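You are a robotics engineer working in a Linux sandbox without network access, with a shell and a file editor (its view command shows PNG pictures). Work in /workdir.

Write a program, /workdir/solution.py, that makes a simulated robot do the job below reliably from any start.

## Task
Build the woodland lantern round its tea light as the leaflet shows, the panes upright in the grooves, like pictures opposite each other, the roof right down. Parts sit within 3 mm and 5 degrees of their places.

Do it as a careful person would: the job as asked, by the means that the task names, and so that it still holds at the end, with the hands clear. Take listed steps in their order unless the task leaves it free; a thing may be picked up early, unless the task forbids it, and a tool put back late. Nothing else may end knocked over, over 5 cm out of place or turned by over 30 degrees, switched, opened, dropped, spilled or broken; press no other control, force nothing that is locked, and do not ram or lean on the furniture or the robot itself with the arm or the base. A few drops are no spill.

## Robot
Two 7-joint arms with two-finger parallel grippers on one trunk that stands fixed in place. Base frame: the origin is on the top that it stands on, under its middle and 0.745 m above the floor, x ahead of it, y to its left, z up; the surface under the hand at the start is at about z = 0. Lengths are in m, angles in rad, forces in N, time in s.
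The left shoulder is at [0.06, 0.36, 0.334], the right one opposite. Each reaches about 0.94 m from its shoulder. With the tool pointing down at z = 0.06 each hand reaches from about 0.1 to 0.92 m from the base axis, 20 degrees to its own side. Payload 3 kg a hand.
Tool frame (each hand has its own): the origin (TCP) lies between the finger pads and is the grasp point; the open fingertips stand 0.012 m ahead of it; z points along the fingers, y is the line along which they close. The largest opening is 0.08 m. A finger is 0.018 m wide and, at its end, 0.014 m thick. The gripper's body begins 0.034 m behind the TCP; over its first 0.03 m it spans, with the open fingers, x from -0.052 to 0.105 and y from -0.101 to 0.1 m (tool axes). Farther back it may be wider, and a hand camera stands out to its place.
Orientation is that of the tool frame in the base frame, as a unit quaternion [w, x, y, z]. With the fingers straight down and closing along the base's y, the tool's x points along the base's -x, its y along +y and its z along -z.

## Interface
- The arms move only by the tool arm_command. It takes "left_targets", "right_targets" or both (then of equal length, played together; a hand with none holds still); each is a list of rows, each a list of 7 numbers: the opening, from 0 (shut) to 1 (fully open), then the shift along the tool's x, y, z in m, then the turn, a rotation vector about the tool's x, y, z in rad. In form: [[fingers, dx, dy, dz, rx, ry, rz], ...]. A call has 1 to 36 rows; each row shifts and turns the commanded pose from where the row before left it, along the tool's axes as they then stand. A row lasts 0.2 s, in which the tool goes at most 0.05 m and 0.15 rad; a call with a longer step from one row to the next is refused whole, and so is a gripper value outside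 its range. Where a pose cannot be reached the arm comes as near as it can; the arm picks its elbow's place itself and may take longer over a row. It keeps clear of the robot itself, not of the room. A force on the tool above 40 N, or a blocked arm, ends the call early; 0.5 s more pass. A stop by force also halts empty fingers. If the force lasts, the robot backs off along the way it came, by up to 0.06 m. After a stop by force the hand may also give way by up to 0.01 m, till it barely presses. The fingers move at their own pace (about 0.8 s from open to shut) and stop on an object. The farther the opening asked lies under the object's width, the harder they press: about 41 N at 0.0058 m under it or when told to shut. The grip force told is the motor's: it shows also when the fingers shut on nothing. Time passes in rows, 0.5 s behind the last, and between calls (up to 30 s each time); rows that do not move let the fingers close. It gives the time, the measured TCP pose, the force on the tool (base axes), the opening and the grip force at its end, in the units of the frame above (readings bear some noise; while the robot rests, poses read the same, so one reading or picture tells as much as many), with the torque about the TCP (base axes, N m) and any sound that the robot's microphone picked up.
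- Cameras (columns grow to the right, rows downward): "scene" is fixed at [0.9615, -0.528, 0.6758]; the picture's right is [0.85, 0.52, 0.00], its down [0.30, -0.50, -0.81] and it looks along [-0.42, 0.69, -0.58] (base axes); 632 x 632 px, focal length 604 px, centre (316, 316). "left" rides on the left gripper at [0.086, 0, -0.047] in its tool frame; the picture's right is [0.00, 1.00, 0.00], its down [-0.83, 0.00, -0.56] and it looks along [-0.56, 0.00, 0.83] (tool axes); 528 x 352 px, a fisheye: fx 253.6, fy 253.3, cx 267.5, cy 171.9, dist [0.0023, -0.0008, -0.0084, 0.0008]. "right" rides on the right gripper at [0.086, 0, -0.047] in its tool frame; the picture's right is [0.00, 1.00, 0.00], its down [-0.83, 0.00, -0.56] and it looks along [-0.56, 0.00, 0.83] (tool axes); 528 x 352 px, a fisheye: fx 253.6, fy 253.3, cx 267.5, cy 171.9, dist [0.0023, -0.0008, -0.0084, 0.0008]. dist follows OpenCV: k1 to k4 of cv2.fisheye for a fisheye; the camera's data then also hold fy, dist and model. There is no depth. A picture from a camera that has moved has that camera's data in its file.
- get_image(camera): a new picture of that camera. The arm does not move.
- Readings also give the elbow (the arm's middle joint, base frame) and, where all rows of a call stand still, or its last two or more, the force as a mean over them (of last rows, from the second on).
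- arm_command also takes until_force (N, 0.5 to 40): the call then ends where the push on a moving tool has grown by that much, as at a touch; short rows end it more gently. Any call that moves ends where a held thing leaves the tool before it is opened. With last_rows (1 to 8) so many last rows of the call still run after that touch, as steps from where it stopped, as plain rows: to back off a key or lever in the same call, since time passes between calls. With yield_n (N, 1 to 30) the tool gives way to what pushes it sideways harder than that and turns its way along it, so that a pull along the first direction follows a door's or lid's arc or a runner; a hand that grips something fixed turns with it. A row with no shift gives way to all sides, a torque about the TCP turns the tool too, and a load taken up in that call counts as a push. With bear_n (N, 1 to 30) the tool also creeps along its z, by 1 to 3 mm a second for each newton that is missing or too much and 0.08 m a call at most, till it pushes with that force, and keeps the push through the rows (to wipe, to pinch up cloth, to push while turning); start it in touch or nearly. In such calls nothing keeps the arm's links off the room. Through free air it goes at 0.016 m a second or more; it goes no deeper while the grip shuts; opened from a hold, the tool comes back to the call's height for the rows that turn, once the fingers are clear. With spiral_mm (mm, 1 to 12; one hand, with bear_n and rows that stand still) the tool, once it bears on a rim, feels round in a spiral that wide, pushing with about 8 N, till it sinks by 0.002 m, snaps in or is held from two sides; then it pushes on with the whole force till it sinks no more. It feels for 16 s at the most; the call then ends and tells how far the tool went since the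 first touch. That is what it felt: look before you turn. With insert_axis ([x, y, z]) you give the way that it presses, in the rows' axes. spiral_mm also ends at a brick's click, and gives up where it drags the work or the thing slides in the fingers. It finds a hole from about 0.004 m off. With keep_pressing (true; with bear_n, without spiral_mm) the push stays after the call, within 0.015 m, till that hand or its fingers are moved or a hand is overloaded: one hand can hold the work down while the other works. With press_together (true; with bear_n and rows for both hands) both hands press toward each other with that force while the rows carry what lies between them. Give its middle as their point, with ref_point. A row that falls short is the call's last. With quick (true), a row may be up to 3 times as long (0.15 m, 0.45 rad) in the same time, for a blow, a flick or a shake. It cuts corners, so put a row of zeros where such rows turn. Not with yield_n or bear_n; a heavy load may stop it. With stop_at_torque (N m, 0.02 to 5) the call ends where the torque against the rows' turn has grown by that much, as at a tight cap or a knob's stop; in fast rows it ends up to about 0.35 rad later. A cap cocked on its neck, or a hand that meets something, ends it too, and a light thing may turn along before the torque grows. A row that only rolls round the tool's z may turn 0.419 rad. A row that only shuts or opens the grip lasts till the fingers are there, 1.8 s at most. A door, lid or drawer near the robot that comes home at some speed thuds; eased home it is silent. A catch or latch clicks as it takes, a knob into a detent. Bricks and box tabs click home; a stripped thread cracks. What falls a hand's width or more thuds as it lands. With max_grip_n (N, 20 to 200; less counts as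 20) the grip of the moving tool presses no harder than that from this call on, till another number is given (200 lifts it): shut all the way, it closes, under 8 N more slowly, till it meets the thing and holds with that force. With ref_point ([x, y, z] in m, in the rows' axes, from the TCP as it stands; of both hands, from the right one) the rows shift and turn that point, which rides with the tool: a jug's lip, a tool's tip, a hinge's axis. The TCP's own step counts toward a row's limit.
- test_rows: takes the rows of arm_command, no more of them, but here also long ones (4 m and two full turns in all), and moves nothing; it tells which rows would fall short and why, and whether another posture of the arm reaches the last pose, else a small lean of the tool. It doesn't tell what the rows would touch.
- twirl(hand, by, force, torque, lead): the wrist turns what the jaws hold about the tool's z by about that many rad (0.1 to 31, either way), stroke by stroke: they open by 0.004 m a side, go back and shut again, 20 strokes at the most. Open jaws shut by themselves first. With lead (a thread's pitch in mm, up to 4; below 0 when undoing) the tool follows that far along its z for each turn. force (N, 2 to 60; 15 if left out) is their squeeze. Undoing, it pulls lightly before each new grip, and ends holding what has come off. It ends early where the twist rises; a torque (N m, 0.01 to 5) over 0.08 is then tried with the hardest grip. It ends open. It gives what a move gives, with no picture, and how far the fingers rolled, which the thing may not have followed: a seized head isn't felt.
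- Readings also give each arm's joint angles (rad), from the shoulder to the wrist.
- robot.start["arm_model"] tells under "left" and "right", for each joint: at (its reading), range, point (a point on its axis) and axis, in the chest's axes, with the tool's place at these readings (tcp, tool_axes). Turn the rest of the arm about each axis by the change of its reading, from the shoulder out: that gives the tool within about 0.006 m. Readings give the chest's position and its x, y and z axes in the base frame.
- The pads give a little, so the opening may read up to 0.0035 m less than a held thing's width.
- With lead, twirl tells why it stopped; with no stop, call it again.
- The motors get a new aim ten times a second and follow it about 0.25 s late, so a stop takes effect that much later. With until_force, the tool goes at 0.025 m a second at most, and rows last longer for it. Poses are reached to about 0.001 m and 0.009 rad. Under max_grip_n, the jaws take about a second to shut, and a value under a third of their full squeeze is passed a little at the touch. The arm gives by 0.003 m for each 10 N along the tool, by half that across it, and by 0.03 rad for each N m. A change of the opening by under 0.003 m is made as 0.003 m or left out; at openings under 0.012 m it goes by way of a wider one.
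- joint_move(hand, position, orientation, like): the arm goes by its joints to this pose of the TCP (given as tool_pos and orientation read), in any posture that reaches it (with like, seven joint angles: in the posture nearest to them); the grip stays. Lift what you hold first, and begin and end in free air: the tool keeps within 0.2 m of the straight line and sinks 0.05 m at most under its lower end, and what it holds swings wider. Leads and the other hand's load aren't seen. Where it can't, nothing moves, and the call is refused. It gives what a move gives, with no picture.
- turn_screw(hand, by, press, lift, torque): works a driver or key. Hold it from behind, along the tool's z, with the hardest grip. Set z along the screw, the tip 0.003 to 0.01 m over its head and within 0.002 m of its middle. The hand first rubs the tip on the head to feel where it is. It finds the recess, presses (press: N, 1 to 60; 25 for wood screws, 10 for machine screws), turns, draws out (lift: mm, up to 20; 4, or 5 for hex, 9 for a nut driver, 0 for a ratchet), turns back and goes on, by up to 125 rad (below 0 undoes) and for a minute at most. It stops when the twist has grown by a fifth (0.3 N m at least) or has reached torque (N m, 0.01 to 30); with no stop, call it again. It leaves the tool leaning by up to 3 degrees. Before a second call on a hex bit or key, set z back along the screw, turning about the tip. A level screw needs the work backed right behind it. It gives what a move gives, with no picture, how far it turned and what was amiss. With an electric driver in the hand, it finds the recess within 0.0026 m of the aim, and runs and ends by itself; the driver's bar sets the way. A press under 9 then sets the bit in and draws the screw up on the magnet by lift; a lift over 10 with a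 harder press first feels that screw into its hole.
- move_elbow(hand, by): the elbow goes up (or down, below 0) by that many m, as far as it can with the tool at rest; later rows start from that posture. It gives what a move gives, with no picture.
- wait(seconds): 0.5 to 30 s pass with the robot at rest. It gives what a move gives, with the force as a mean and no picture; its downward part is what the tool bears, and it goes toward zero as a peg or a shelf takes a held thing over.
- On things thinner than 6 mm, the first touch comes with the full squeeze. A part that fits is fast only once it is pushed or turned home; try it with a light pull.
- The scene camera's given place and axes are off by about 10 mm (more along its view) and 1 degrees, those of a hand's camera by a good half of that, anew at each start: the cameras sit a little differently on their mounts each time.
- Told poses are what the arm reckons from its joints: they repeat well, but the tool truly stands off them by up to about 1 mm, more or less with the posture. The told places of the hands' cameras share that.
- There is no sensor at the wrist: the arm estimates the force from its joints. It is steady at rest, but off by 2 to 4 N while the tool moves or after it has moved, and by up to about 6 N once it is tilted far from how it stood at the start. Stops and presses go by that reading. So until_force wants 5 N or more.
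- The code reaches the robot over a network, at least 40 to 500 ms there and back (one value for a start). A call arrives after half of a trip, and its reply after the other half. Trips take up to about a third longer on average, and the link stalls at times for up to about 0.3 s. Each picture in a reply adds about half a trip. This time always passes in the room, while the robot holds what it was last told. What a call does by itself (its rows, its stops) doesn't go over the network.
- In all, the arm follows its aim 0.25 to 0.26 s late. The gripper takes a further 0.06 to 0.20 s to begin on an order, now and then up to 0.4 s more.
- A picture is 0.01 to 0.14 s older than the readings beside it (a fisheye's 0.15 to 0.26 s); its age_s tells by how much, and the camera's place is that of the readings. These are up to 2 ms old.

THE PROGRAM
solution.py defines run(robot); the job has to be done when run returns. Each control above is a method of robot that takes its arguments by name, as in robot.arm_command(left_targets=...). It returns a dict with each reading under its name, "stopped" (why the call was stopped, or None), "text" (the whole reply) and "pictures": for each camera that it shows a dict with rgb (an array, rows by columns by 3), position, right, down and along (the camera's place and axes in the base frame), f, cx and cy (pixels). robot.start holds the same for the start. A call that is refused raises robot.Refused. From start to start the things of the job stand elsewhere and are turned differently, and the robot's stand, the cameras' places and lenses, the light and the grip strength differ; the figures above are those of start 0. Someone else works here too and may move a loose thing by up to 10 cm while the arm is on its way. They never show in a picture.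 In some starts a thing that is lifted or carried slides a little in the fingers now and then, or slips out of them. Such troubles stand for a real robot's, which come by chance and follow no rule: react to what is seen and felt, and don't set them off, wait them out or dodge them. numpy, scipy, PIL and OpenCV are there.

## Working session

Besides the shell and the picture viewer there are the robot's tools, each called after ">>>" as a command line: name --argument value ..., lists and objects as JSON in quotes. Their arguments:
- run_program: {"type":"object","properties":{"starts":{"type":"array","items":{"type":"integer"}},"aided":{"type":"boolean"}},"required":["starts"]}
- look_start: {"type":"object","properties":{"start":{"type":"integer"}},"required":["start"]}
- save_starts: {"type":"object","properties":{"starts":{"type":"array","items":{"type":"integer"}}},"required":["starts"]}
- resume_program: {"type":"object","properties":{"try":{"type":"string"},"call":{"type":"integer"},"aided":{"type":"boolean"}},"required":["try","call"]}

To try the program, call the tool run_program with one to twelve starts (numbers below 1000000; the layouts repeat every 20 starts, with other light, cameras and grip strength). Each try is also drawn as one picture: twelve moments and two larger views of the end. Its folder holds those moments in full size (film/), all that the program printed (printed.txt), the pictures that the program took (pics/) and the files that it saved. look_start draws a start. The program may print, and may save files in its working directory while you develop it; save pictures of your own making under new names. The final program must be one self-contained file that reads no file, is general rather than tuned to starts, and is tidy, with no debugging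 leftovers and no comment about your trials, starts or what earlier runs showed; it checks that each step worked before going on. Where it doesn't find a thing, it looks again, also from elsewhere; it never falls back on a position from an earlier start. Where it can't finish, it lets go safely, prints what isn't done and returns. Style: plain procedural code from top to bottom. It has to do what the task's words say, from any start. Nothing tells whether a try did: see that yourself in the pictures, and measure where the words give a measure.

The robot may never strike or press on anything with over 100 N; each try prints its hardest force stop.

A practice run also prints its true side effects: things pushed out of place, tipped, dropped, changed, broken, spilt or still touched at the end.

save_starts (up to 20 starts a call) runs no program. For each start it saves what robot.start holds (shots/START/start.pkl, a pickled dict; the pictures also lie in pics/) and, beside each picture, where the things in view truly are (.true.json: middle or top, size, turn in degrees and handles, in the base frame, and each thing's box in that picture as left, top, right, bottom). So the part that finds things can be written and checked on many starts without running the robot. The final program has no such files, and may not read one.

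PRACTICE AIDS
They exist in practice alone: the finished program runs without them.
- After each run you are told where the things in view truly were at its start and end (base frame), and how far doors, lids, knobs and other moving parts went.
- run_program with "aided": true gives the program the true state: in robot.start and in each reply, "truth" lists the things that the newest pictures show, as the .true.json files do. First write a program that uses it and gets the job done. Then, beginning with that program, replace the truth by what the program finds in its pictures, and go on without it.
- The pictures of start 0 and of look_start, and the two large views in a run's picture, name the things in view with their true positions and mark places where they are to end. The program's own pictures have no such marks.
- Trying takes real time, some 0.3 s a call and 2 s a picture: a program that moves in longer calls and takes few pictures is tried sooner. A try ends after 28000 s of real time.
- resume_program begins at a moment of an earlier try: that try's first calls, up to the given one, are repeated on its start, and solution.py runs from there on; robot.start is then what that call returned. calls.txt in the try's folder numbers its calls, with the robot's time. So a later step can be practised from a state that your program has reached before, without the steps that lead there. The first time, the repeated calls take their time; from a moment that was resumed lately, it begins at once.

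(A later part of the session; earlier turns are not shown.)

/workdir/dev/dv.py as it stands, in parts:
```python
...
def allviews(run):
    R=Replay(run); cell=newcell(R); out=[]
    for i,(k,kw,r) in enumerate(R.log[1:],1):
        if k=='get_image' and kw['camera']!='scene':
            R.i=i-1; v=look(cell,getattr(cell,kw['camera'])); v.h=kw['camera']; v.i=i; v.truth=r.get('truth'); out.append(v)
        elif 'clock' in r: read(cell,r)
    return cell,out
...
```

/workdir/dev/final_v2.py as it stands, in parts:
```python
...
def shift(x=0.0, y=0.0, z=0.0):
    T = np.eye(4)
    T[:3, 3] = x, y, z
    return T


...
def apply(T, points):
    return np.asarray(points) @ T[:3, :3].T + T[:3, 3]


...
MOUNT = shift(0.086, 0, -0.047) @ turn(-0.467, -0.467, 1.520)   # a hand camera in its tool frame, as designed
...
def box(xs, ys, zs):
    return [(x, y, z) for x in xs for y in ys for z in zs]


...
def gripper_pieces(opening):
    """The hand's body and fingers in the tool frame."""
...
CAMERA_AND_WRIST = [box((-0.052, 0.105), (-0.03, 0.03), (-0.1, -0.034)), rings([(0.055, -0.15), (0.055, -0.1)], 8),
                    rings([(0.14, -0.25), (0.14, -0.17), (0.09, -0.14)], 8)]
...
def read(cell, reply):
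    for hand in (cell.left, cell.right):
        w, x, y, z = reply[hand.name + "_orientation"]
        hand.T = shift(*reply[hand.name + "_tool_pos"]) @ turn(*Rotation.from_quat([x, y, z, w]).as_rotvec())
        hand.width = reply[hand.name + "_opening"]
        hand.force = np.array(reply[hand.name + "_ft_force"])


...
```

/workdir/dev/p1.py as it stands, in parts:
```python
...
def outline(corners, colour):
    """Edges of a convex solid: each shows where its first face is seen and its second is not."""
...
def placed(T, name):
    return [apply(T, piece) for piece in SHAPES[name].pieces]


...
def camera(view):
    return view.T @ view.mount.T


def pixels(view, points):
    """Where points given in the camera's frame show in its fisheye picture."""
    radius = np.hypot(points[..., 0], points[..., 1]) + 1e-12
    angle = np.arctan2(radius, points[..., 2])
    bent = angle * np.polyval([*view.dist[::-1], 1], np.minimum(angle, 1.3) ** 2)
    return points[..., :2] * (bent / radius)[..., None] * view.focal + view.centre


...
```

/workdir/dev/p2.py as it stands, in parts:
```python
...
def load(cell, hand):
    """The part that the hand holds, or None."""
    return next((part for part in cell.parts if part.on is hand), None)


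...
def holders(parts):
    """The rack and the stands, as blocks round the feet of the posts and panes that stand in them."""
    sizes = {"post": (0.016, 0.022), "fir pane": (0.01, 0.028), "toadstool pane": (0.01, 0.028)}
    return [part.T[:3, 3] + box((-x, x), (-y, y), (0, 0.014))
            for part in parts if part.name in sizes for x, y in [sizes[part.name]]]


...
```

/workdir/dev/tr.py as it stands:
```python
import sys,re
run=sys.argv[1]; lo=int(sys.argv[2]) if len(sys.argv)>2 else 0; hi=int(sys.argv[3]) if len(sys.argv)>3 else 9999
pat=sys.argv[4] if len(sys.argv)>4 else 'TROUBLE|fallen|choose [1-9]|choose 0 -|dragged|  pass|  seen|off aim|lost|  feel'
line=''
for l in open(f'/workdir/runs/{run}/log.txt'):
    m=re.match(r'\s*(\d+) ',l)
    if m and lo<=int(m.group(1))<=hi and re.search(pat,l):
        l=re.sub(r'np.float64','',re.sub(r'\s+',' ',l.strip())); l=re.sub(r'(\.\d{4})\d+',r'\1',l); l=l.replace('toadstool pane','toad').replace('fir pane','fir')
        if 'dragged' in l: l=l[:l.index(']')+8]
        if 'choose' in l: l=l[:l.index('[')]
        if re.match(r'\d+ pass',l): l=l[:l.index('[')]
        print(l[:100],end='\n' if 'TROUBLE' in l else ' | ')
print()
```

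```bash
cd /workdir && wc -l runs/037_start138/calls.txt && sed -n 330,470p runs/037_start138/calls.txt | cut -c1-260; cat dev/mk.sh dev/tail.py dev/sm.sh; ls runs/037_start138/pics | grep png | tail -150 | tr '\n' ' '
```

```text
789 runs/037_start138/calls.txt
330 534.4 s arm_command
331 536.2 s arm_command
332 538.6 s arm_command
333 540.6 s arm_command
334 541.6 s arm_command
335 542.7 s joint_move
336 543.5 s arm_command
337 545.3 s arm_command
338 546.2 s arm_command
339 547.1 s arm_command
340 548.5 s arm_command
341 549.4 s arm_command
342 550.4 s arm_command
343 554.6 s arm_command
344 555.4 s joint_move
345 556.2 s arm_command
346 557.2 s joint_move
347 558.0 s arm_command
348 563.4 s arm_command
349 563.5 s get_image
350 566.9 s arm_command
351 566.9 s get_image
352 571.4 s arm_command
353 571.5 s get_image
354 574.2 s arm_command
355 574.3 s get_image
356 575.4 s joint_move
357 576.2 s arm_command
358 581.6 s arm_command
359 581.7 s get_image
360 585.1 s arm_command
361 585.2 s get_image
362 589.6 s arm_command
363 589.7 s get_image
364 592.5 s arm_command
365 592.5 s get_image
366 593.6 s joint_move
367 594.4 s arm_command
368 616.1 s arm_command
369 616.1 s get_image
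370 617.3 s arm_command
371 619.3 s arm_command
372 620.1 s arm_command
373 621.1 s arm_command
374 622.4 s arm_command
375 623.2 s arm_command
376 624.2 s arm_command
377 629.2 s arm_command
378 630.0 s joint_move
379 630.8 s arm_command
380 631.7 s joint_move
381 632.5 s arm_command
382 637.9 s arm_command
383 638.0 s get_image
384 641.4 s arm_command
385 641.5 s get_image
386 645.9 s arm_command
387 646.0 s get_image
388 648.1 s arm_command
389 648.2 s get_image
390 649.3 s joint_move
391 650.1 s arm_command
392 655.5 s arm_command
393 655.5 s get_image
394 658.9 s arm_command
395 659.0 s get_image
396 663.5 s arm_command
397 663.5 s get_image
398 665.7 s arm_command
399 665.8 s get_image
400 666.6 s joint_move
401 667.4 s arm_command
402 693.0 s arm_command
403 693.1 s get_image
404 694.0 s arm_command
405 695.8 s arm_command
406 696.6 s arm_command
407 697.6 s arm_command
408 698.9 s arm_command
409 699.7 s arm_command
410 700.7 s arm_command
411 705.7 s arm_command
412 706.5 s joint_move
413 707.3 s arm_command
414 708.3 s joint_move
415 709.0 s arm_command
416 714.5 s arm_command
417 714.5 s get_image
418 717.9 s arm_command
419 718.0 s get_image
420 722.4 s arm_command
421 722.5 s get_image
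422 724.7 s arm_command
423 724.8 s get_image
424 725.7 s joint_move
425 726.5 s arm_command
426 731.9 s arm_command
427 732.0 s get_image
428 735.4 s arm_command
429 735.5 s get_image
430 739.9 s arm_command
431 740.0 s get_image
432 742.2 s arm_command
433 742.3 s get_image
434 743.1 s joint_move
435 743.9 s arm_command
436 768.8 s arm_command
437 768.9 s get_image
438 769.7 s arm_command
439 771.5 s arm_command
440 772.3 s arm_command
441 773.3 s arm_command
442 774.6 s arm_command
443 775.4 s arm_command
444 776.4 s arm_command
445 781.4 s arm_command
446 782.2 s joint_move
447 783.0 s arm_command
448 784.0 s joint_move
449 784.8 s arm_command
450 790.2 s arm_command
451 790.3 s get_image
452 793.7 s arm_command
453 793.8 s get_image
454 798.2 s arm_command
455 798.3 s get_image
456 800.5 s arm_command
457 800.5 s get_image
458 801.9 s joint_move
459 802.6 s arm_command
460 808.0 s arm_command
461 808.1 s get_image
462 811.5 s arm_command
463 811.6 s get_image
464 816.0 s arm_command
465 816.1 s get_image
466 818.3 s arm_command
467 818.3 s get_image
468 819.6 s joint_move
469 820.4 s arm_command
470 844.7 s arm_command
cd /workdir; cat dev/p1.py dev/p2.py > dev/core.py; cat dev/core.py dev/tail.py > solution.py; python3 -c "exec(open('solution.py').read())"


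# ---- development wrapper
import pickle as _pickle, sys as _sys, traceback as _tb, time as _time
_run = run
DRAWN = {}; DROP = []
def note(*a, draw=None):
    print('%3d' % len(_REC.log), *[np.array2string(x, precision=2 if abs(x).max() <= 1 else 1, suppress_small=True, max_line_width=200).replace('  ', ' ').replace('  ', ' ').replace('[ ', '[') if isinstance(x, np.ndarray) else x for x in a], flush=True)
    if draw:
        views, targets, parts = draw
        idx = {id(p): i for i, p in enumerate(parts)}
        DRAWN[len(_REC.log)] = ([(v.index, v.T, v.mount.T) for v in views], [(t.name, world(t)) for t in targets], [(p.name, world(p)) for p in parts if not any(p is t for t in targets)])
_look = look
def look(cell, hand):
    v = _look(cell, hand); v.index = len(_REC.log) - 1; return v
_lower = lower
def lower(cell, hand, depth, force):
    stopped = _lower(cell, hand, depth, force); note("  lower", round(depth * 1e3, 1), bool(stopped), hand.force, hand.T[:3, 3] * 1e3); return stopped
class _Rec:
    def __init__(s, r): s.r = r; s.log = [('start', {}, r.start)]; s.start = r.start; s.Refused = r.Refused
    def __getattr__(s, k):
        def f(**kw):
            if k == 'arm_command' and DROP:
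                frac, width = DROP.pop(); key = [a for a in kw if a.endswith('_targets')][0]; rows = [list(r) for r in kw[key]]
                n = int(frac * len(rows)); rows = rows[:n + 3]
                for r in rows[n:]: r[0] = min(1, (width + 0.008) / 0.08)
                s.r.arm_command(**{key: rows + [[rows[-1][0]] + [0] * 6] * 2})
                out = dict(s.r.arm_command(**{key: [[0] * 7]})); out['stopped'] = 'injected drop'
                s.log.append((k, kw, out)); note('NOTE injected drop', n, len(kw[key])); return out
            out = getattr(s.r, k)(**kw); s.log.append((k, kw, out)); return out
        return f
def run(robot):
    rec = _Rec(robot); old = _sys.stdout; _sys.stdout = open('log.txt', 'w'); globals()['_REC'] = rec; t = _time.process_time()
    try: _run(rec)
    except Exception: _tb.print_exc(file=_sys.stdout)
    finally:
        _pickle.dump(DRAWN, open('drawn.pkl', 'wb')); _pickle.dump(rec.log, open('log.pkl', 'wb')); _sys.stdout.close(); _sys.stdout = old
        print(''.join(open('log.txt').readlines()[-2:])[-300:], 'calls', len(rec.log), 'cpu', round(_time.process_time() - t))
for d in /workdir/runs/$1_*; do r=$(basename $d); echo "== $r $(tail -1 $d/log.txt | cut -c1-100)"; python3 /workdir/dev/tr.py $r 0 9999 'TROUBLE|fallen|choose [1-9]|choose 0 -|dragged|  pass|lost|refound' | grep -v '^$' | sed 's/TROUBLE /!/; s/fallen //g; s/there is no room to grip it/noroom/; s/injected drop/inj/; s/stopped in row.*held thing.*/SLIP/; s/it has to be set down.*/SETDOWN/; s/ | /|/g; s/\.[0-9]\([] ]\)/\1/g' | tr '\n' ' ' | cut -c1-${2:-900}; echo; done
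267_left.png 269_right.png 275_right.png 276_left.png 278_right.png 279_left.png 282_right.png 283_left.png 285_right.png 286_left.png 288_right.png 289_left.png 298_right.png 299_left.png 302_right.png 308_right.png 309_left.png 311_right.png 312_left.png 314_right.png 315_left.png 325_right.png 326_left.png 328_right.png 346_left.png 349_left.png 351_left.png 353_left.png 357_right.png 359_right.png 361_right.png 363_right.png 368_right.png 389_left.png 392_left.png 394_left.png 396_left.png 400_right.png 402_right.png 404_right.png 406_right.png 411_right.png 425_left.png 427_left.png 429_left.png 431_left.png 436_right.png 438_right.png 440_right.png 442_right.png 447_right.png 461_left.png 463_left.png 465_left.png 467_left.png 472_right.png 474_right.png 476_right.png 478_right.png 482_right.png 497_left.png 499_left.png 501_left.png 503_left.png 507_right.png 509_right.png 512_right.png 514_right.png 518_right.png 533_left.png 535_left.png 537_left.png 539_left.png 543_right.png 545_right.png 547_right.png 549_right.png 554_right.png 568_left.png 570_left.png 572_left.png 574_left.png 578_right.png 580_right.png 582_right.png 585_right.png 589_right.png 603_left.png 606_left.png 608_left.png 610_left.png 614_right.png 616_right.png 618_right.png 620_right.png 624_right.png 639_left.png 641_left.png 643_left.png 645_left.png 649_right.png 651_right.png 653_right.png 655_right.png 660_right.png 674_left.png 676_left.png 678_left.png 680_left.png 684_right.png 686_right.png 688_right.png 690_right.png 695_right.png 709_left.png 711_left.png 713_left.png 715_left.png 719_right.png 721_right.png 723_right.png 725_right.png 730_right.png 744_left.png 746_left.png 748_left.png 750_left.png 754_right.png 756_right.png 758_right.png 760_right.png 765_right.png 779_left.png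 781_left.png 783_left.png 785_left.png 789_right.png 791_right.png 793_right.png 795_right.png 800_right.png 814_left.png 816_left.png 818_left.png 820_left.png 824_right.png 826_right.png 828_right.png 830_right.png 835_right.png 
```

```bash
cd /workdir && python3 - <<'E'
import glob,cv2,numpy as np,os,json
N=['328_right','359_right','361_right','368_right','402_right','404_right','411_right','447_right','482_right','518_right','554_right','835_right']
ims=[]
for n in N:
    p=f'/workdir/runs/037_start138/pics/{n}.png'
    im=cv2.imread(p); cv2.putText(im,n,(4,16),0,.55,(0,255,255),2); ims.append(im)
    j=json.load(open(p[:-3]+'json')); print(n,np.round(j['position'],4),np.round(j['along'],2),np.round(j['right'],2))
cv2.imwrite('/workdir/pics/b.png',np.vstack([np.hstack(ims[k:k+3]) for k in range(0,len(ims),3)]))
E
```

```text
328_right [ 0.364  -0.3567  0.1721] [-0.    0.57 -0.82] [-1.  0.  0.]
359_right [ 0.5322 -0.2107  0.3024] [ 0.   0.1 -1. ] [-1. -0. -0.]
361_right [ 0.4278 -0.1573  0.3038] [ 0.39 -0.01 -0.92] [ 0.    1.   -0.01]
368_right [ 0.4074 -0.2192  0.1011] [ 0.03  0.75 -0.66] [-1.    0.06  0.02]
402_right [ 0.4326 -0.1303  0.3327] [ 0.   0.1 -1. ] [-1. -0. -0.]
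404_right [ 0.3281 -0.0773  0.3329] [ 0.39 -0.01 -0.92] [-0.    1.   -0.01]
411_right [ 0.4366 -0.2085  0.1044] [-0.21  0.69 -0.7 ] [-0.91 -0.39 -0.11]
447_right [ 0.4366 -0.209   0.1044] [-0.21  0.69 -0.7 ] [-0.91 -0.39 -0.11]
482_right [ 0.4364 -0.2091  0.1032] [-0.2   0.69 -0.69] [-0.91 -0.39 -0.12]
518_right [ 0.4362 -0.2091  0.1038] [-0.21  0.69 -0.69] [-0.91 -0.39 -0.12]
554_right [ 0.4358 -0.2091  0.1043] [-0.2   0.69 -0.7 ] [-0.91 -0.39 -0.12]
835_right [ 0.4362 -0.209   0.1041] [-0.2   0.69 -0.69] [-0.91 -0.39 -0.12]
```

View /workdir/pics/b.png

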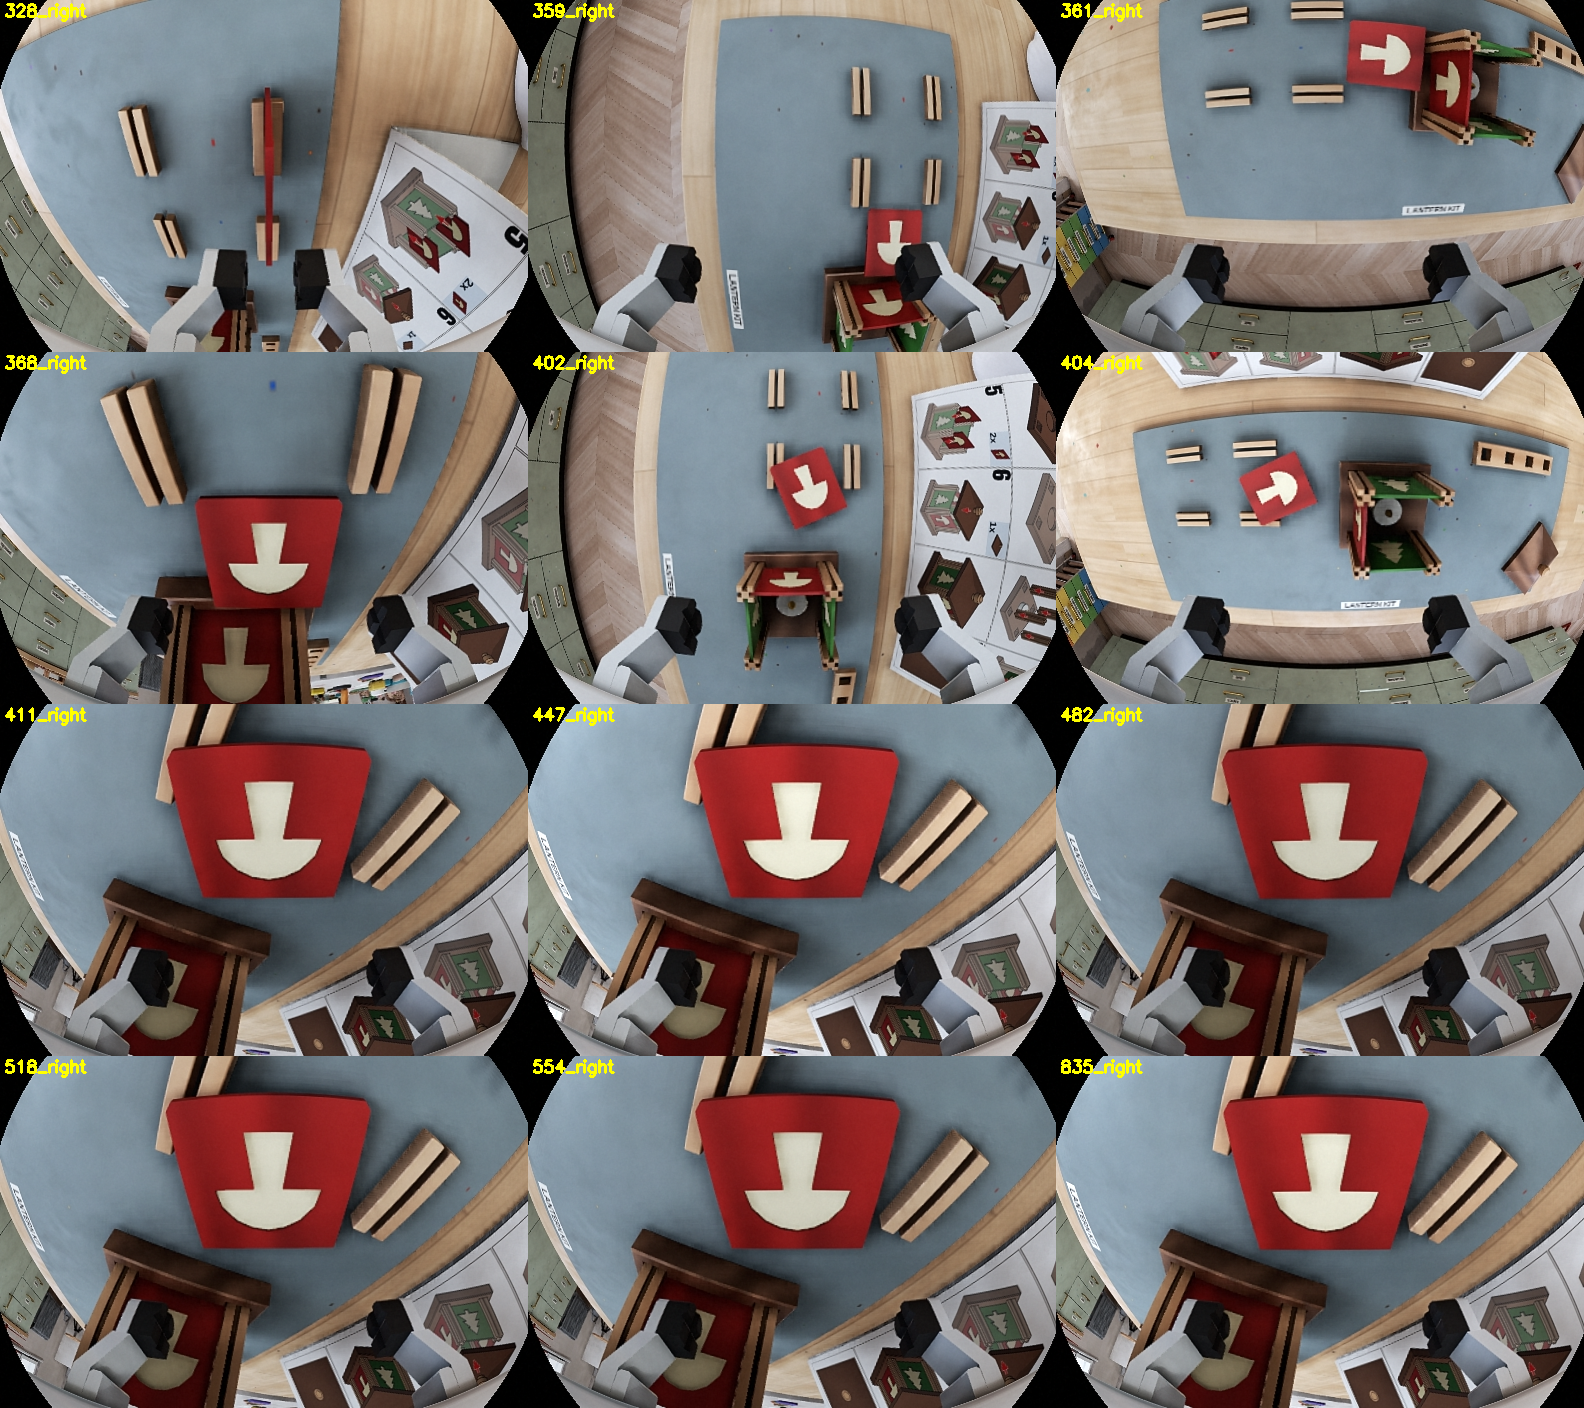

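```bash
cd /workdir && cat runs/037_start138/pics/411_right.json | head -c 900; echo; ls dev/exp*.py; cat dev/exp1.py; python3 - <<'E'
import json,numpy as np
np.set_printoptions(precision=4,suppress=True)
g={}; exec(open('/workdir/dev/final_v2.py').read(),g); globals().update(g)
for n in ('368_right','411_right','482_right'):
    j=json.load(open(f'/workdir/runs/037_start138/pics/{n}.json'))
    C=np.eye(4); C[:3,0]=j['right'];C[:3,1]=j['down'];C[:3,2]=j['along'];C[:3,3]=j['position']
    T=C@inv(MOUNT); G=T@shift(z=0.05)
    print(n,'tool',G[:3,3],'z',G[:3,2],'y',G[:3,1])
    for s in (-1,1):
        print(apply(G,box((-0.009,0.009),(s*0.04,s*0.054),(0.012,))))
    print('body low',apply(G,gripper_pieces(0.08)[0])[1::2])
    print('cam low',apply(G,CAMERA_AND_WRIST[0])[1::2])
E
```

```text
{"position": [0.4366, -0.2085, 0.1044], "right": [-0.9139, -0.3901, -0.112], "down": [-0.3492, 0.615, 0.7069], "along": [-0.207, 0.6852, -0.6984], "f": 253.6, "cx": 267.5, "cy": 171.9, "fy": 253.3, "dist": [0.0023, -0.0008, -0.0084, 0.0008], "model": "fisheye", "age_s": 0.212}
dev/exp1.py
dev/exp2.py
dev/exp3.py
dev/exp4.py
dev/exp5.py
dev/exp6.py

PLAN = globals().get('PLAN', {'post': 1, 'pane': 1, 'roof': 0.3, 'tea light': 0.3})
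_set_in = set_in
_state = {}
def set_in(cell, hand, part, seat):
    if 'rng' not in _state:
        rng = _state['rng'] = np.random.default_rng(int(abs(cell.robot.start['left_tool_pos'][0]) * 1e6) + int(cell.robot.start['pictures']['left']['rgb'].sum()))
        _state['at'] = {k: (rng.integers(4) if k in ('post', 'pane') else 0) if rng.random() < p else -1 for k, p in PLAN.items()}; _state['n'] = {}
    kind = 'pane' if part.name.endswith('pane') else part.name
    n = _state['n'][kind] = _state['n'].get(kind, -1) + 1
    if n == _state['at'][kind]: DROP.append((_state['rng'].random() * 0.9, part.grip.width))
    _set_in(cell, hand, part, seat)
368_right tool [ 0.4122 -0.1121  0.0282] z [-0.0036  0.246  -0.9693] y [-0.9982  0.0567  0.0181]
[[ 0.4526 -0.1027  0.018 ]
 [ 0.4666 -0.1035  0.0178]
 [ 0.4515 -0.1201  0.0136]
 [ 0.4655 -0.1209  0.0133]]
[[ 0.3727 -0.0982  0.0195]
 [ 0.3587 -0.0974  0.0197]
 [ 0.3717 -0.1156  0.0151]
 [ 0.3577 -0.1148  0.0153]]
body low [[ 0.515  -0.0952  0.0671]
 [ 0.3134 -0.0838  0.0708]
 [ 0.5112 -0.1572  0.0514]
 [ 0.3096 -0.1457  0.0551]]
cam low [[ 0.4453 -0.0719  0.0733]
 [ 0.3854 -0.0685  0.0744]
 [ 0.436  -0.2238  0.0348]
 [ 0.3761 -0.2204  0.0359]]
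411_right tool [ 0.4042 -0.1101  0.0264] z [ 0.0248  0.2217 -0.9748] y [-0.9139 -0.3902 -0.1121]
[[ 0.4374 -0.0838  0.0209]
 [ 0.4502 -0.0784  0.0225]
 [ 0.4447 -0.0999  0.0175]
 [ 0.4574 -0.0945  0.019 ]]
[[ 0.3642 -0.1151  0.012 ]
 [ 0.3515 -0.1205  0.0104]
 [ 0.3715 -0.1311  0.0085]
 [ 0.3588 -0.1366  0.0069]]
body low [[ 0.4826 -0.0497  0.0771]
 [ 0.298  -0.1285  0.0544]
 [ 0.5086 -0.1069  0.0647]
 [ 0.324  -0.1857  0.0421]]
cam low [[ 0.4096 -0.0595  0.073 ]
 [ 0.3548 -0.0829  0.0662]
 [ 0.4733 -0.1998  0.0427]
 [ 0.4184 -0.2232  0.036 ]]
482_right tool [ 0.4043 -0.1101  0.0259] z [ 0.0275  0.2287 -0.9731] y [-0.9143 -0.3879 -0.117 ]
[[ 0.4376 -0.0838  0.0207]
 [ 0.4504 -0.0784  0.0223]
 [ 0.4448 -0.0999  0.0171]
 [ 0.4576 -0.0945  0.0187]]
[[ 0.3644 -0.1149  0.0113]
 [ 0.3516 -0.1203  0.0097]
 [ 0.3717 -0.1309  0.0077]
 [ 0.3589 -0.1364  0.0061]]
body low [[ 0.4828 -0.0502  0.0771]
 [ 0.2981 -0.1285  0.0535]
 [ 0.5086 -0.1073  0.0644]
 [ 0.324  -0.1857  0.0408]]
cam low [[ 0.4098 -0.0598  0.0728]
 [ 0.3549 -0.0831  0.0658]
 [ 0.4732 -0.2     0.0416]
 [ 0.4184 -0.2233  0.0346]]
```

```bash
cd /workdir && cp dev/p1.py dev/p1_v4.py && cp dev/p2.py dev/p2_v4.py && grep -n "def \|note(" dev/p2.py | sed -n 1,140p | cut -c1-200; cat dev/tr.py; cat dev/exp5.py dev/exp6.py | head -80
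```

```text
9:def tool_pose(position, yaw=0.0, pitch=0.0):
14:def raised(T, height):
18:def backed(tool, length):
22:def bearing(hand, tool):
29:def awkwardness(hand, tool):
35:def partner(cell, hand):
39:def read(cell, reply):
47:def between(A, B, share):
53:def move(cell, hand, goals, opening=None, pace=0.04, **options):
78:def move_freely(cell, hand, goals, opening=None, pace=0.04):
82:    if stopped or norm(offset(hand.aim, hand.T) * (1, 1, 1, .1, .1, .1)) > 0.004: note("  off aim", hand.name, offset(hand.aim, hand.T) * 1e3, hand.force)
91:def lower(cell, hand, depth, force):
97:def load(cell, hand):
103:def hand_bulk(opening):
107:def loaded_bulk(opening, part):
111:def obstacles(cell, apart_from=None):
117:def surroundings(cell, apart_from, floor=BOARD):
124:def travel(cell, hand, goal, opening=None):
145:def stand_by(cell, hand, goal):
159:def white_balance(rgb, otherwise):
168:def look(cell, hand):
175:def resting_pose(cell, hand):
179:def watching_pose(cell, hand):
183:def rest(cell, hand):
191:        note("  rest", hand.name, offset(goal, hand.T) * 1e3, np.array(_REC.log[-1][2][hand.name + "_joint angles"]), _REC.log[-1][2]["stopped"])
196:def survey_poses(cell, hand, nudge=(0, 0, 0)):
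203:def tour(cell, hand, goals):
211:def sight_foot(view, **region):
224:def nearest_side(T, wanted):
229:def find_foot(cell):
245:def calibrate(cell, hand):
263:    note("cal", hand.name, len(good), offset(MOUNT, hand.mount.T) * 1e3, foot.T[:3, 3] * 1e3, np.array([support([view], foot, []) for view in views]), np.array([norm(offset(view.told, view.T)[:3])
269:def missing(cell, name):
273:def built(cell, name):
277:def unbuilt(cell, name):
281:def forget(cell, part):
285:def take_stock(cell, views, sure):
294:            note("  fallen", name, round(part.share, 2), middle(part) * 1e3, "tilt", round(np.degrees(np.arccos(part.T[2, 2]))), draw=(nearest_views(views, part.T[:3, 3]), [part], cell.parts))
297:    note("stock", *[f"{p.name[:4]} {p.share:.2f} {(world(p)[:2, 3] * 1e3).round()}" for p in cell.parts if p.on is None])
300:def holders(parts):
307:def first_survey(cell):
316:def still_there(cell, views, part):
321:    note("  kept?", part.name, len(matched), round(matched.mean(), 2))
327:def refind_foot(cell, views):
332:    note("  refound", offset(old, foot.T) * 1e3)
338:def survey(cell, nudge):
362:def grip(point, angle, width, opening, squeeze=200, feel=0.0, about=0.0, roll=0.0):
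392:def ways_round(part, T):
397:def from_above(tool):
402:def room_for_two(part, way):
409:def choose_grip(cell, hand, part):
431:    note("  choose", [w is way for w in GRIPS[part.name]].index(True), round(gap(hand_bulk(way.opening), part.T @ way.T, around) * 1e3, 1), bearing(hand, part.T @ way.T)[3:])
435:def check_hold(hand, part):
440:def take(cell, hand, part, way):
444:    note("  look", round(support([view], part, cell.parts), 2), world(part)[:3, 3] * 1e3, draw=([view], [part], cell.parts))
453:        note("  feel", offset(grasp, hand.T) * 1e3, hand.force)
455:    note("  grip", hand.width, offset(grasp, hand.T) * 1e3, hand.force)
462:def pick(cell, hand, part, way):
473:def let_go(cell, hand, width, length):
478:def between_pads(part):
484:def follow_slide(cell, views, part, loose):
496:        note("  slide?", gain, f"{before.sum()}/{len(before)} {after.sum()}/{len(after)}", offset(tracked, part.T) * 1e3)
503:def open_place(cell, hand, part):
514:def hand_over(cell, giver, part):
533:    note("  pass", gap(taking, part.T @ way.T, giving), bearing(giver, tool)[3:], bearing(taker, tool @ part.T @ way.T)[3:])
541:    note("  seen", [round(support([v], part, cell.parts), 2) for v in views], gap(taking, part.T @ way.T, giving), draw=(views, [part], cell.parts))
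552:def put_back(cell, hand, part):
559:def overlap(points, pieces):
565:def ways_out(cell, part):
574:    def roominess(point):
591:def touching_poses(hand, point):
598:def plan_drag(cell, hand, part):
607:    def passes(tool, way):
619:def drag(cell, hand, part, tool, way):
628:        note("  dragged", way * 1e3, _, legs, stopped, hand.force, apply(hand.T, hand_bulk(0).points)[:, 2].min() * 1e3)
634:def hand_for(cell, point):
638:def movable(cell, part):
650:def in_the_way(cell, hand, part):
659:def move_aside(cell, part, place):
664:    note("  aside", part.name, place[:3, 3] * 1e3)
670:def make_room(cell, hand, part):
708:def gauge(cell, hand, part):
721:        note("  foot lost", draw=(views, [foot, part] + posts, cell.parts))
729:    note("  gauge", np.round([support([view], p, cell.parts) for p in (foot, part) for view in views], 2), "seat", offset(foot.T @ part.seat, world(part)) * 1e3,
735:def gauge_held(cell, hand, part):
741:def mouth(cell, part):
753:def entry(cell, part, aside=(0, 0)):
764:def line_up(cell, hand, part, aside):
775:        note("  line", np.array(entry(cell, part)) * 1e3)
780:def height_over_seat(cell, part):
784:def enter(cell, hand, part):
789:    note("  enter", sideways * 1e3, depth * 1e3)
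793:def set_in(cell, hand, part, seat):
812:def press_home(cell, hand, part):
823:    note("  press", met and True, round(proud * 1e3, 1))
829:def check_seated(cell, hand, part):
839:def fetch(cell, name):
841:    def place(part):
847:        note(name, hand.name)
859:def build_in(cell, name, seat):
870:def clear_hands(cell):
886:def steps_left(cell):
891:def build(cell):
906:            note("TROUBLE", trouble)
912:def run(robot):
import sys,re
run=sys.argv[1]; lo=int(sys.argv[2]) if len(sys.argv)>2 else 0; hi=int(sys.argv[3]) if len(sys.argv)>3 else 9999
pat=sys.argv[4] if len(sys.argv)>4 else 'TROUBLE|fallen|choose [1-9]|choose 0 -|dragged|  pass|  seen|off aim|lost|  feel'
line=''
for l in open(f'/workdir/runs/{run}/log.txt'):
    m=re.match(r'\s*(\d+) ',l)
    if m and lo<=int(m.group(1))<=hi and re.search(pat,l):
        l=re.sub(r'np.float64','',re.sub(r'\s+',' ',l.strip())); l=re.sub(r'(\.\d{4})\d+',r'\1',l); l=l.replace('toadstool pane','toad').replace('fir pane','fir')
        if 'dragged' in l: l=l[:l.index(']')+8]
        if 'choose' in l: l=l[:l.index('[')]
        if re.match(r'\d+ pass',l): l=l[:l.index('[')]
        print(l[:100],end='\n' if 'TROUBLE' in l else ' | ')
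print()

_set_in = set_in
_state = {'done': set()}
def set_in(cell, hand, part, seat):
    if 'rng' not in _state:
        _state['rng'] = np.random.default_rng(int(cell.robot.start['pictures']['left']['rgb'].sum()))
    k = len(steps_left(cell)); rng = _state['rng']
    if part.name.endswith('pane') and k not in _state['done']:
        _state['done'].add(k)
        if rng.random() < (0.25 if k == 5 else 0.7): DROP.append((rng.random() * 0.9, part.grip.width))
    _set_in(cell, hand, part, seat)

_build6 = build
def build(cell):
    """resume with the state that the earlier try knew"""
    run, i = {563: ('024_start86', 284), 538: ('024_start86', 284), 594: ('024_start89', 344), 568: ('024_start91', 341)}[int(cell.robot.start['clock'])]
    D = _pickle.load(open(f'/workdir/runs/{run}/drawn.pkl', 'rb')); log = _pickle.load(open(f'/workdir/runs/{run}/log.pkl', 'rb'))
    for h in (cell.left, cell.right): h.posture = list(log[0][2][h.name + '_joint angles'])
    for a in D:
        if a <= i:
            for k, _, m in D[a][0]: getattr(cell, log[k][1]['camera']).mount.T = m
    parts = [Record(name=n, T=T, on=None, loose=STANDING, share=1) for n, T in D[i][2]]
    cell.foot = foot = next(p for p in parts if p.name == 'foot'); cell.parts = parts; F = cell.middle = level(foot.T)[:3, 3]
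    first = [Record(name=n, T=T) for n, T in D[min(D)][2]]
    cell.holders = holders(first); cell.calibrated = True
    for p in parts:
        for name, seat in STEPS:
            if name == p.name and p.on is None and norm((foot.T @ seat - p.T)[:3, 3]) < 0.005:
                p.T = p.seat = min(ways_round(p, seat), key=lambda T: norm(offset(foot.T @ T, p.T))); p.on = foot
                src = [q for q in first if q.name == name and all(norm((q.T - o.T)[:2, 3]) > 0.01 for o in parts if o.on is None)]
                if name != 'tea light':
                    q = src[0]; first = [o for o in first if o is not q]
                    p.source = min((T @ GRIPS[name][0].T for T in ways_round(q, q.T)), key=lambda T: awkwardness(hand_for(cell, T[:3, 3]), T))
    note('state', [(p.name, p.on is foot) for p in parts])
    _build6(cell)
```

```bash
cd /workdir && python3 - <<'E'
import glob,re
rows=[]
for f in sorted(glob.glob('runs/0[12]*/log.txt')):
    if int(f[5:8])<17: continue
    L=open(f).read().split('\n'); name=None
    for i,l in enumerate(L):
        m=re.match(r'\s*(\d+)\s+choose (\d+) (\S+)',l)
        if m and int(m.group(2))>0:
            out='?'; nm=''
            for k in L[i+1:i+14]:
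                mm=re.match(r'\s*\d+ (toadstool pane|fir pane|post|roof|tea light) ',k)
                if mm: nm=mm.group(1)
                if 'TROUBLE' in k: out=k.split('TROUBLE')[1][:40]; break
                if ' pass ' in k: out='OK'; break
            rows.append((nm[-4:],float(m.group(3)),int(m.group(2)),out,f[5:16],m.group(1)))
for r in sorted(rows):
    if r[0]=='pane' : print(r[1],r[2],r[3][:32],r[4],r[5],end=' ;\n' if r[3]!='OK' else ' ; ')
print()
for r in sorted(rows):
    if r[0]!='pane' and r[1]<3: print(*r)
E
```

```text
-35.2 9  there is no room to grip it 020_start73 640 ;
-35.0 9  there is no room to grip it 020_start73 596 ;
-34.8 9  there is no room to grip it 020_start73 530 ;
-34.6 9  there is no room to grip it 020_start73 684 ;
-34.1 9  there is no room to grip it 020_start73 552 ;
-34.0 9  there is no room to grip it 020_start73 618 ;
-33.9 9  there is no room to grip it 020_start73 508 ;
-32.4 9  there is no room to grip it 020_start73 574 ;
-32.2 9  there is no room to grip it 020_start73 662 ;
-18.3 10  there is no room to grip it 020_start68 861 ;
-18.3 10  there is no room to grip it 020_start68 883 ;
-17.9 9 ? 020_start75 326 ;
-17.9 10  there is no room to grip it 020_start68 773 ;
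-17.7 10  there is no room to grip it 020_start68 839 ;
-17.6 10  there is no room to grip it 020_start68 795 ;
-17.6 10  there is no room to grip it 020_start68 817 ;
-10.4 10 ? 020_start74 342 ;
-8.8 9 ? 020_start70 288 ;
-5.4 9 ? 020_start74 284 ;

 -37.8 9  there is no room to grip it 020_start68 883
 -37.7 9  there is no room to grip it 020_start68 683
 -37.4 9  there is no room to grip it 020_start68 625
 -37.4 9  there is no room to grip it 020_start68 741
 -37.4 9  there is no room to grip it 020_start68 817
 -37.3 9  there is no room to grip it 020_start68 795
 -37.1 9  there is no room to grip it 020_start68 496
 -37.1 9  there is no room to grip it 020_start68 839
 -37.1 9  there is no room to grip it 020_start68 861
 -37.0 9  there is no room to grip it 020_start68 380
 -36.7 9  there is no room to grip it 020_start68 438
 -36.7 9  there is no room to grip it 020_start68 773
 -36.6 9  there is no room to grip it 020_start68 554
 -36.2 9  there is no room to grip it 020_start68 324
 -30.2 9  there is no room to grip it 020_start71 381
 -29.3 9  there is no room to grip it 020_start72 545
 -29.1 11  there is no room to grip it 017_start63 280
 -28.7 9  there is no room to grip it 020_start72 622
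 -28.7 10  it is not where it was seen 020_start72 327
 -28.0 11  there is no room to grip it 020_start71 355
 -26.5 11  there is no room to grip it 020_start71 329
 -25.2 1  there is no room to grip it 019_start67 461
 -25.2 11  there is no room to grip it 017_start61 275
 -25.1 1  there is no room to grip it 019_start67 285
 -25.0 1  there is no room to grip it 019_start67 351
 -25.0 1  there is no room to grip it 019_start67 373
 -24.7 1  there is no room to grip it 019_start67 439
 -24.6 1  there is no room to grip it 019_start67 263
 -24.5 1  there is no room to grip it 019_start67 197
 -24.3 9  it is not where it was seen 020_start74 526
 -24.2 11  there is no room to grip it 020_start70 317
 -24.1 1  there is no room to grip it 019_start67 417
 -24.0 1  there is no room to grip it 019_start67 483
 -23.9 1  there is no room to grip it 019_start67 395
 -23.8 1  there is no room to grip it 019_start67 307
 -23.8 1  there is no room to grip it 019_start67 505
 -23.6 1  there is no room to grip it 019_start67 329
 -23.2 1  there is no room to grip it 019_start67 219
 -23.1 1  there is no room to grip it 019_start67 241
 -22.5 9  there is no room to grip it 020_start74 843
 -21.9 9  there is no room to grip it 020_start74 602
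 -20.5 11  there is no room to grip it 020_start73 640
 -20.4 11  there is no room to grip it 020_start73 530
 -20.4 11  there is no room to grip it 020_start73 596
 -20.4 11  there is no room to grip it 020_start73 618
 -20.3 11  there is no room to grip it 020_start73 552
 -20.1 11  there is no room to grip it 020_start73 574
 -20.0 11  there is no room to grip it 020_start73 662
 -19.7 11  there is no room to grip it 020_start73 684
 -19.5 11  there is no room to grip it 020_start73 415
 -19.4 11  there is no room to grip it 020_start73 357
 -19.4 11  there is no room to grip it 020_start73 476
 -19.2 11  there is no room to grip it 020_start73 508
 -19.1 11  there is no room to grip it 020_start73 298
 -17.7 9  there is no room to grip it 020_start75 364
 -14.3 9  there is no room to grip it 020_start74 785
 -13.4 9  there is no room to grip it 020_start74 683
 -12.4 9  it is not where it was seen 020_start74 711
 -12.2 9  it is not where it was seen 020_start74 468
 -10.1 10  it is not where it was seen 020_start74 368
 -9.4 9  it is not where it was seen 020_start74 630
 -9.2 1  there is no room to grip it 019_start66 509
 -8.9 1  there is no room to grip it 019_start66 137
 -7.4 9  there is no room to grip it 020_start74 310
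 -5.0 11  there is no room to grip it 020_start69 413
 -3.4 1  there is no room to grip it 020_start72 650
 -2.2 11  there is no room to grip it 020_start69 356
 -1.7 92  it has to be set down in the open and g 023_start84 324
 -1.6 27 OK 029_start91 265
 -1.4 1  it is not where it was seen 020_start72 720
 -1.0 1 OK 019_start66 91
 -0.6 10 OK 017_start60 332
 -0.5 60 OK 023_start78 466
 0.4 33 OK 022_start82 351
 1.0 8  it is not where it was seen 022_start82 227
 1.0 8  the grip missed it 022_start82 297
 1.2 60 OK 025_start87 279
 1.3 9 OK 020_start69 439
 1.3 26 OK 023_start80 213
 1.4 27 OK 023_start78 338
 1.5 8  it is not where it was seen 022_start82 251
 1.5 30 OK 024_start90 363
 2.0 3 OK 018_start65 108
 2.1 2  the grip missed it 022_start78 235
 2.2 2 OK 017_start60 178
 2.2 8  the grip missed it 022_start82 324
 2.5 40 OK 023_start81 490
 2.5 68 OK 024_start87 454
 2.7 7  the grip missed it 023_start81 334
 2.7 31  it has to be set down in the open and g 027_start89 247
 2.9 9  it has to be set down in the open and g 023_start83 349
 2.9 31  it slipped from the fingers 027_start89 137
```

```bash
cd /workdir && for r in 025 027 028 029; do sh dev/sm.sh $r 1100; done; cat dev/dv.py | head -30
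```

```text
== 025_start86 438 done
157 !inj 187 post 0 [578 118 38] tilt 90|196 dragged [0. 100. -21] 0 4 No|197 dragged [0. 100. -21] 1 4 No|198 dragged [0. 100. -21] 2 4 st|198 !noroom 228 post 0 [585 160 36] tilt 67|228 choose 4 12 |235 pass 0.0120 |304 !inj 334 fir 0.59 [563 -170 50. ] tilt 6| 

== 025_start87 408 done
70 !inj 100 post 0 [409 197 60] tilt 0|249 !inj 279 fir 0.89 [459 -297 10. ] tilt 89|279 choose 60 1 |286 pass 0.0065 | 

== 025_start88 483 done
66 !inj 96 post 0.62 [432 28 14] tilt 90|133 dragged [0. 60. 2] 0 2 No|134 dragged [0. 60. 2] 1 2 No|134 !noroom 164 post 0.59 [438 43 20] tilt 92|173 dragged [0. 30. -3] 0 1 No|173 !noroom 203 post 0.72 [434 45. 18] tilt 90|203 choose 7 4 |210 pass 0.0290 |368 !inj 

== 025_start89 408 done
158 !inj 322 !inj 352 toad 0.91 [542 25 122] tilt 53| 

== 025_start91 432 done
116 !inj 286 !inj 316 toad 0.79 [542 14 121] tilt 46|349 !inj 379 roof 0.82 [641. 103 34] tilt 139|379 choose 10 14 |386 pass 0.0201 | 

== 027_start89 410 done
31 fir 0.91 [515 -139 14] tilt 91|57 choose 31 4 |69 !noroom 101 toad 0.71 [556 -271 51. ] tilt 7|101 choose 41 5 |107 !the grip missed it 137 fir 0.92 [520 -138 16] tilt 89|137 choose 31 2 |144 !it slipped from the fingers 174 fir 0.89 [523 -139 17. ] tilt 90|174 choose 31 3 |181 !it slipped from the fingers 211 fir 0.92 [524 -141. 16] tilt 90|211 choose 41 3 |217 !the grip missed it 247 fir 0.91 [525 -141 16] tilt 90|247 choose 31 2 |254 !SETDOWN 286 fir 0.92 [672 -299 11] tilt 91|286 choose 30 5 |293 pass 0.0098 | 

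== 028_start86 286 done
31 fir 0.89 [514 -12 15] tilt 83|72 !noroom 104 toad 0.65 [560 -169 51] tilt 3|113 dragged [200. 0. -4] 0 8 No|114 dragged [200. 0. -4] 1 8 No|115 dragged [200. 0. -4] 2 8 No|116 dragged [200. 0. -4] 3 8 No|117 dragged [200. 0. -4] 4 8 No|118 dragged [200. 0. -4] 5 8 No|119 dragged [200. 0. -4] 6 8 No|120 dragged [200. 0. -4] 7 8 No|120 !noroom 150 fir 0.81 [706 -11 10] tilt 90|150 choose 60 5 |157 pass 0.0058 | 

== 029_start91 336 done
31 toad 0.93 [428 -131. 14] tilt 100|40 dragged [27 -11 -7] 0 1 No|40 !noroom 70 toad 0.92 [435 -134 15] tilt 100|79 dragged [21 -21 -12] 0 1 No|79 !noroom 109 toad 0.91 [438 -139 16] tilt 102|118 dragged [11 -27 -14] 0 1 No|118 !noroom 148 toad 0.92 [437 -142. 16] tilt 102|157 dragged [11 -27 -13] 0 1 No|157 !noroom 187 toad 0.94 [436 -146 15] tilt 100|196 dragged [27 -11 -9] 0 1 No|196 !noroom 226 toad 0.93 [440 -148 15] tilt 102|235 dragged [27 -11 -9] 0 1 No|235 !noroom 265 toad 0.91 [440 -143 16] tilt 103|265 choose 27 -1 |272 pass 0.0096 | 

import sys,pickle,cv2,numpy as np,time,glob
np.set_printoptions(precision=3,suppress=True,linewidth=200)
exec(open('/workdir/dev/p1.py').read()+open('/workdir/dev/p2.py').read())
class Replay:
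    class Refused(Exception): pass
    def __init__(s,run): s.log=pickle.load(open(f'/workdir/runs/{run}/log.pkl','rb')); s.start=s.log[0][2]; s.i=0
    def __getattr__(s,k):
        def f(**kw):
            s.i+=1
            if s.i>=len(s.log) or s.log[s.i][0]!=k: raise EOFError(f'diverged at {s.i}')
            return s.log[s.i][2]
        return f
def newcell(robot):
    left, right = (Record(name=name, side=side, on=None, opening=0.08, gain=np.ones(3), mount=Record(T=MOUNT, on=None)) for name, side in (("left", 1), ("right", -1)))
    cell = Record(robot=robot, left=left, right=right, foot=None, parts=[]); read(cell,robot.start); return cell
def allviews(run):
    R=Replay(run); cell=newcell(R); out=[]
    for i,(k,kw,r) in enumerate(R.log[1:],1):
        if k=='get_image' and kw['camera']!='scene':
            R.i=i-1; v=look(cell,getattr(cell,kw['camera'])); v.h=kw['camera']; v.i=i; v.truth=r.get('truth'); out.append(v)
        elif 'clock' in r: read(cell,r)
    return cell,out
def overlay(v,targets,parts,Z=3,reach=2,pad=12,size=None):
    im=cv2.resize(np.clip(v.image,0,255).astype(np.uint8),None,fx=Z,fy=Z,interpolation=cv2.INTER_CUBIC); U=[]
    for t in targets:
        P,m,g,c=edge_misses(v,t,parts,reach)
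        if not len(P): continue
        uv=pixels(v,apply(inv(camera(v)),P)); U.append(uv)
        for a,mm,cc in zip(uv,m,c):
            cv2.circle(im,tuple(np.round((a+.5)*Z-.5).astype(int)),max(1,Z//3),(0,0,255) if cc<.1 else (0,255,0) if abs(mm)<.6 else (255,255,0) if abs(mm)<1.2 else (255,0,255),-1)
```

```bash
cd /workdir && sed -n 409,472p dev/p2.py && sed -n 839,858p dev/p2.py
```

```text
def choose_grip(cell, hand, part):
    """The grip that leaves the hand most room and suits it best, or None if there is no room at all."""
    lowest = apply(part.T, SHAPES[part.name].corners)[:, 2].min()
    around = surroundings(cell, part, min(lowest, BOARD) - 0.005)
    poses = ways_round(part, part.T)
    if part.name == "post":
        poses += ways_round(part, upside_down(part.T, part.name))
    options = []
    for way in GRIPS[part.name]:
        first = way is GRIPS[part.name][0]
        for T in (T for T in poses if from_above(T @ way.T)):
            tool, opened, shut = T @ way.T, hand_bulk(way.opening), hand_bulk(way.width)
            way_in = min(gap(opened, backed(tool, length), around) for length in (0, 0.025, 0.05))
            room = min(way_in, gap(shut, tool, around))
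            if room > -0.002:
                detour = 0 if first else 3 if room_for_two(part, way) > 0.003 else 7
                failures = sum(norm(tool[:3, 3] - place) < 0.01 for place in cell.tried)
                merit = min(room, 0.008) / 0.002 - awkwardness(hand, tool) / (1 if first else 2) - detour - 4 * failures
                options.append((merit, T, way))
    if not options:
        return None
    _, part.T, way = max(options, key=lambda option: option[0])
    note("  choose", [w is way for w in GRIPS[part.name]].index(True), round(gap(hand_bulk(way.opening), part.T @ way.T, around) * 1e3, 1), bearing(hand, part.T @ way.T)[3:])
    return way


def check_hold(hand, part):
    if hand.width < part.grip.width - 0.0025:
        raise Trouble("it slipped from the fingers")


def take(cell, hand, part, way):
    """From a little way off: looks closely, goes in and shuts the jaws on the part."""
    view = look(cell, hand)
    fit([view], [part], cell.parts, [(part, part.T, part.loose)], (6, 4, 3, 2, 1.5))
    note("  look", round(support([view], part, cell.parts), 2), world(part)[:3, 3] * 1e3, draw=([view], [part], cell.parts))
    if support([view], part, cell.parts) < 0.4:
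        raise Trouble("it is not where it was seen")
    grasp = world(part) @ way.T
    move(cell, hand, [backed(grasp, 0.035)])
    if move(cell, hand, [backed(grasp, way.feel / 2)], until_force=10):
        raise Trouble("the fingers met something on their way")
    if way.feel:
        move(cell, hand, [backed(grasp, -way.feel)], pace=0.001, until_force=5)
        note("  feel", offset(grasp, hand.T) * 1e3, hand.force)
    move(cell, hand, [hand.aim], 0, max_grip_n=way.squeeze)
    note("  grip", hand.width, offset(grasp, hand.T) * 1e3, hand.force)
    if abs(hand.width - way.width) > 0.002:
        raise Trouble("the grip missed it")
    x, _, z = offset(hand.T, grasp)[:3]
    part.T, part.on, part.grip = shift(x, 0, z) @ inv(way.T), hand, way


def pick(cell, hand, part, way):
    """Takes a part and lifts it; the place of a grip that fails stays on the list of those tried."""
    cell.tried.append((part.T @ way.T)[:3, 3])
    travel(cell, hand, backed(part.T @ way.T, 0.05), way.opening)
    take(cell, hand, part, way)
    cell.tried.pop()
    part.source = hand.aim
    move(cell, hand, [backed(hand.aim, 0.02)], pace=0.01)
    check_hold(hand, part)


def fetch(cell, name):
    """Picks up a part of this name, a fallen one first or else the nearest; tells which hand holds it in the end."""
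    def place(part):
        return middle(part)[:2] - cell.foot.T[:2, 3]

    spare = unbuilt(cell, name)
    for part in sorted(spare, key=lambda part: (part.loose is STANDING, norm(place(part)))):
        hand = hand_for(cell, middle(part))
        note(name, hand.name)
        cell.current, other, way = part, partner(cell, hand), choose_grip(cell, hand, part)
        if way:
            apart = part.loose is STANDING and abs(place(part)[1]) > 0.1
            stand_by(cell, other, watching_pose(cell, other) if apart else resting_pose(cell, other))
            pick(cell, hand, part, way)
            return hand if way is GRIPS[name][0] else hand_over(cell, hand, part)
        if make_room(cell, hand, part):
            break
    raise Trouble("there is no room to grip it" if spare else "it was not found")
```

```bash
cd /workdir && python3 - <<'E'
exec(open('dev/dv.py').read())
run='029_start91'
D=pickle.load(open(f'runs/{run}/drawn.pkl','rb'))
D0=pickle.load(open(f'runs/024_start91/drawn.pkl','rb'))
first=[Record(name=n,T=T) for n,T in D0[min(D0)][2]]
H=holders(first)
cell,V=allviews(run); V={v.i:v for v in V}
print(sorted(D))
ims=[]
for a in sorted(D)[:8]:
    k,T,m=D[a][0][0]; v=V[k]; v.T=T; v.mount=Record(T=m,on=None)
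    Z=4
    im=cv2.resize(np.clip(v.image,0,255).astype(np.uint8),None,fx=Z,fy=Z,interpolation=cv2.INTER_CUBIC)
    for piece in H+placed(D[a][1][0][1],D[a][1][0][0]):
        for p,q,*_ in outline(piece,0):
            uv=pixels(v,apply(inv(camera(v)),np.linspace(p,q,5)))
            cv2.polylines(im,[np.int32((uv+.5)*Z)],False,(255,255,0),1)
    c=np.int32(pixels(v,apply(inv(camera(v)),apply(D[a][1][0][1],(0,0,0.041))))*Z)
    im=cv2.copyMakeBorder(im,400,400,400,400,0)[c[1]+100:c[1]+700,c[0]+100:c[0]+700]
    im=cv2.resize(im,(400,400)); cv2.putText(im,str(a),(4,16),0,.55,(0,255,255),2)
    ims.append(im[...,::-1])
cv2.imwrite('pics/b.png',np.vstack([np.hstack(ims[k:k+4]) for k in range(0,8,4)]))
E
```

```text
[31, 70, 109, 148, 187, 226, 265, 267, 279, 281, 293, 296, 299, 309, 311, 318, 321, 324, 334]
```

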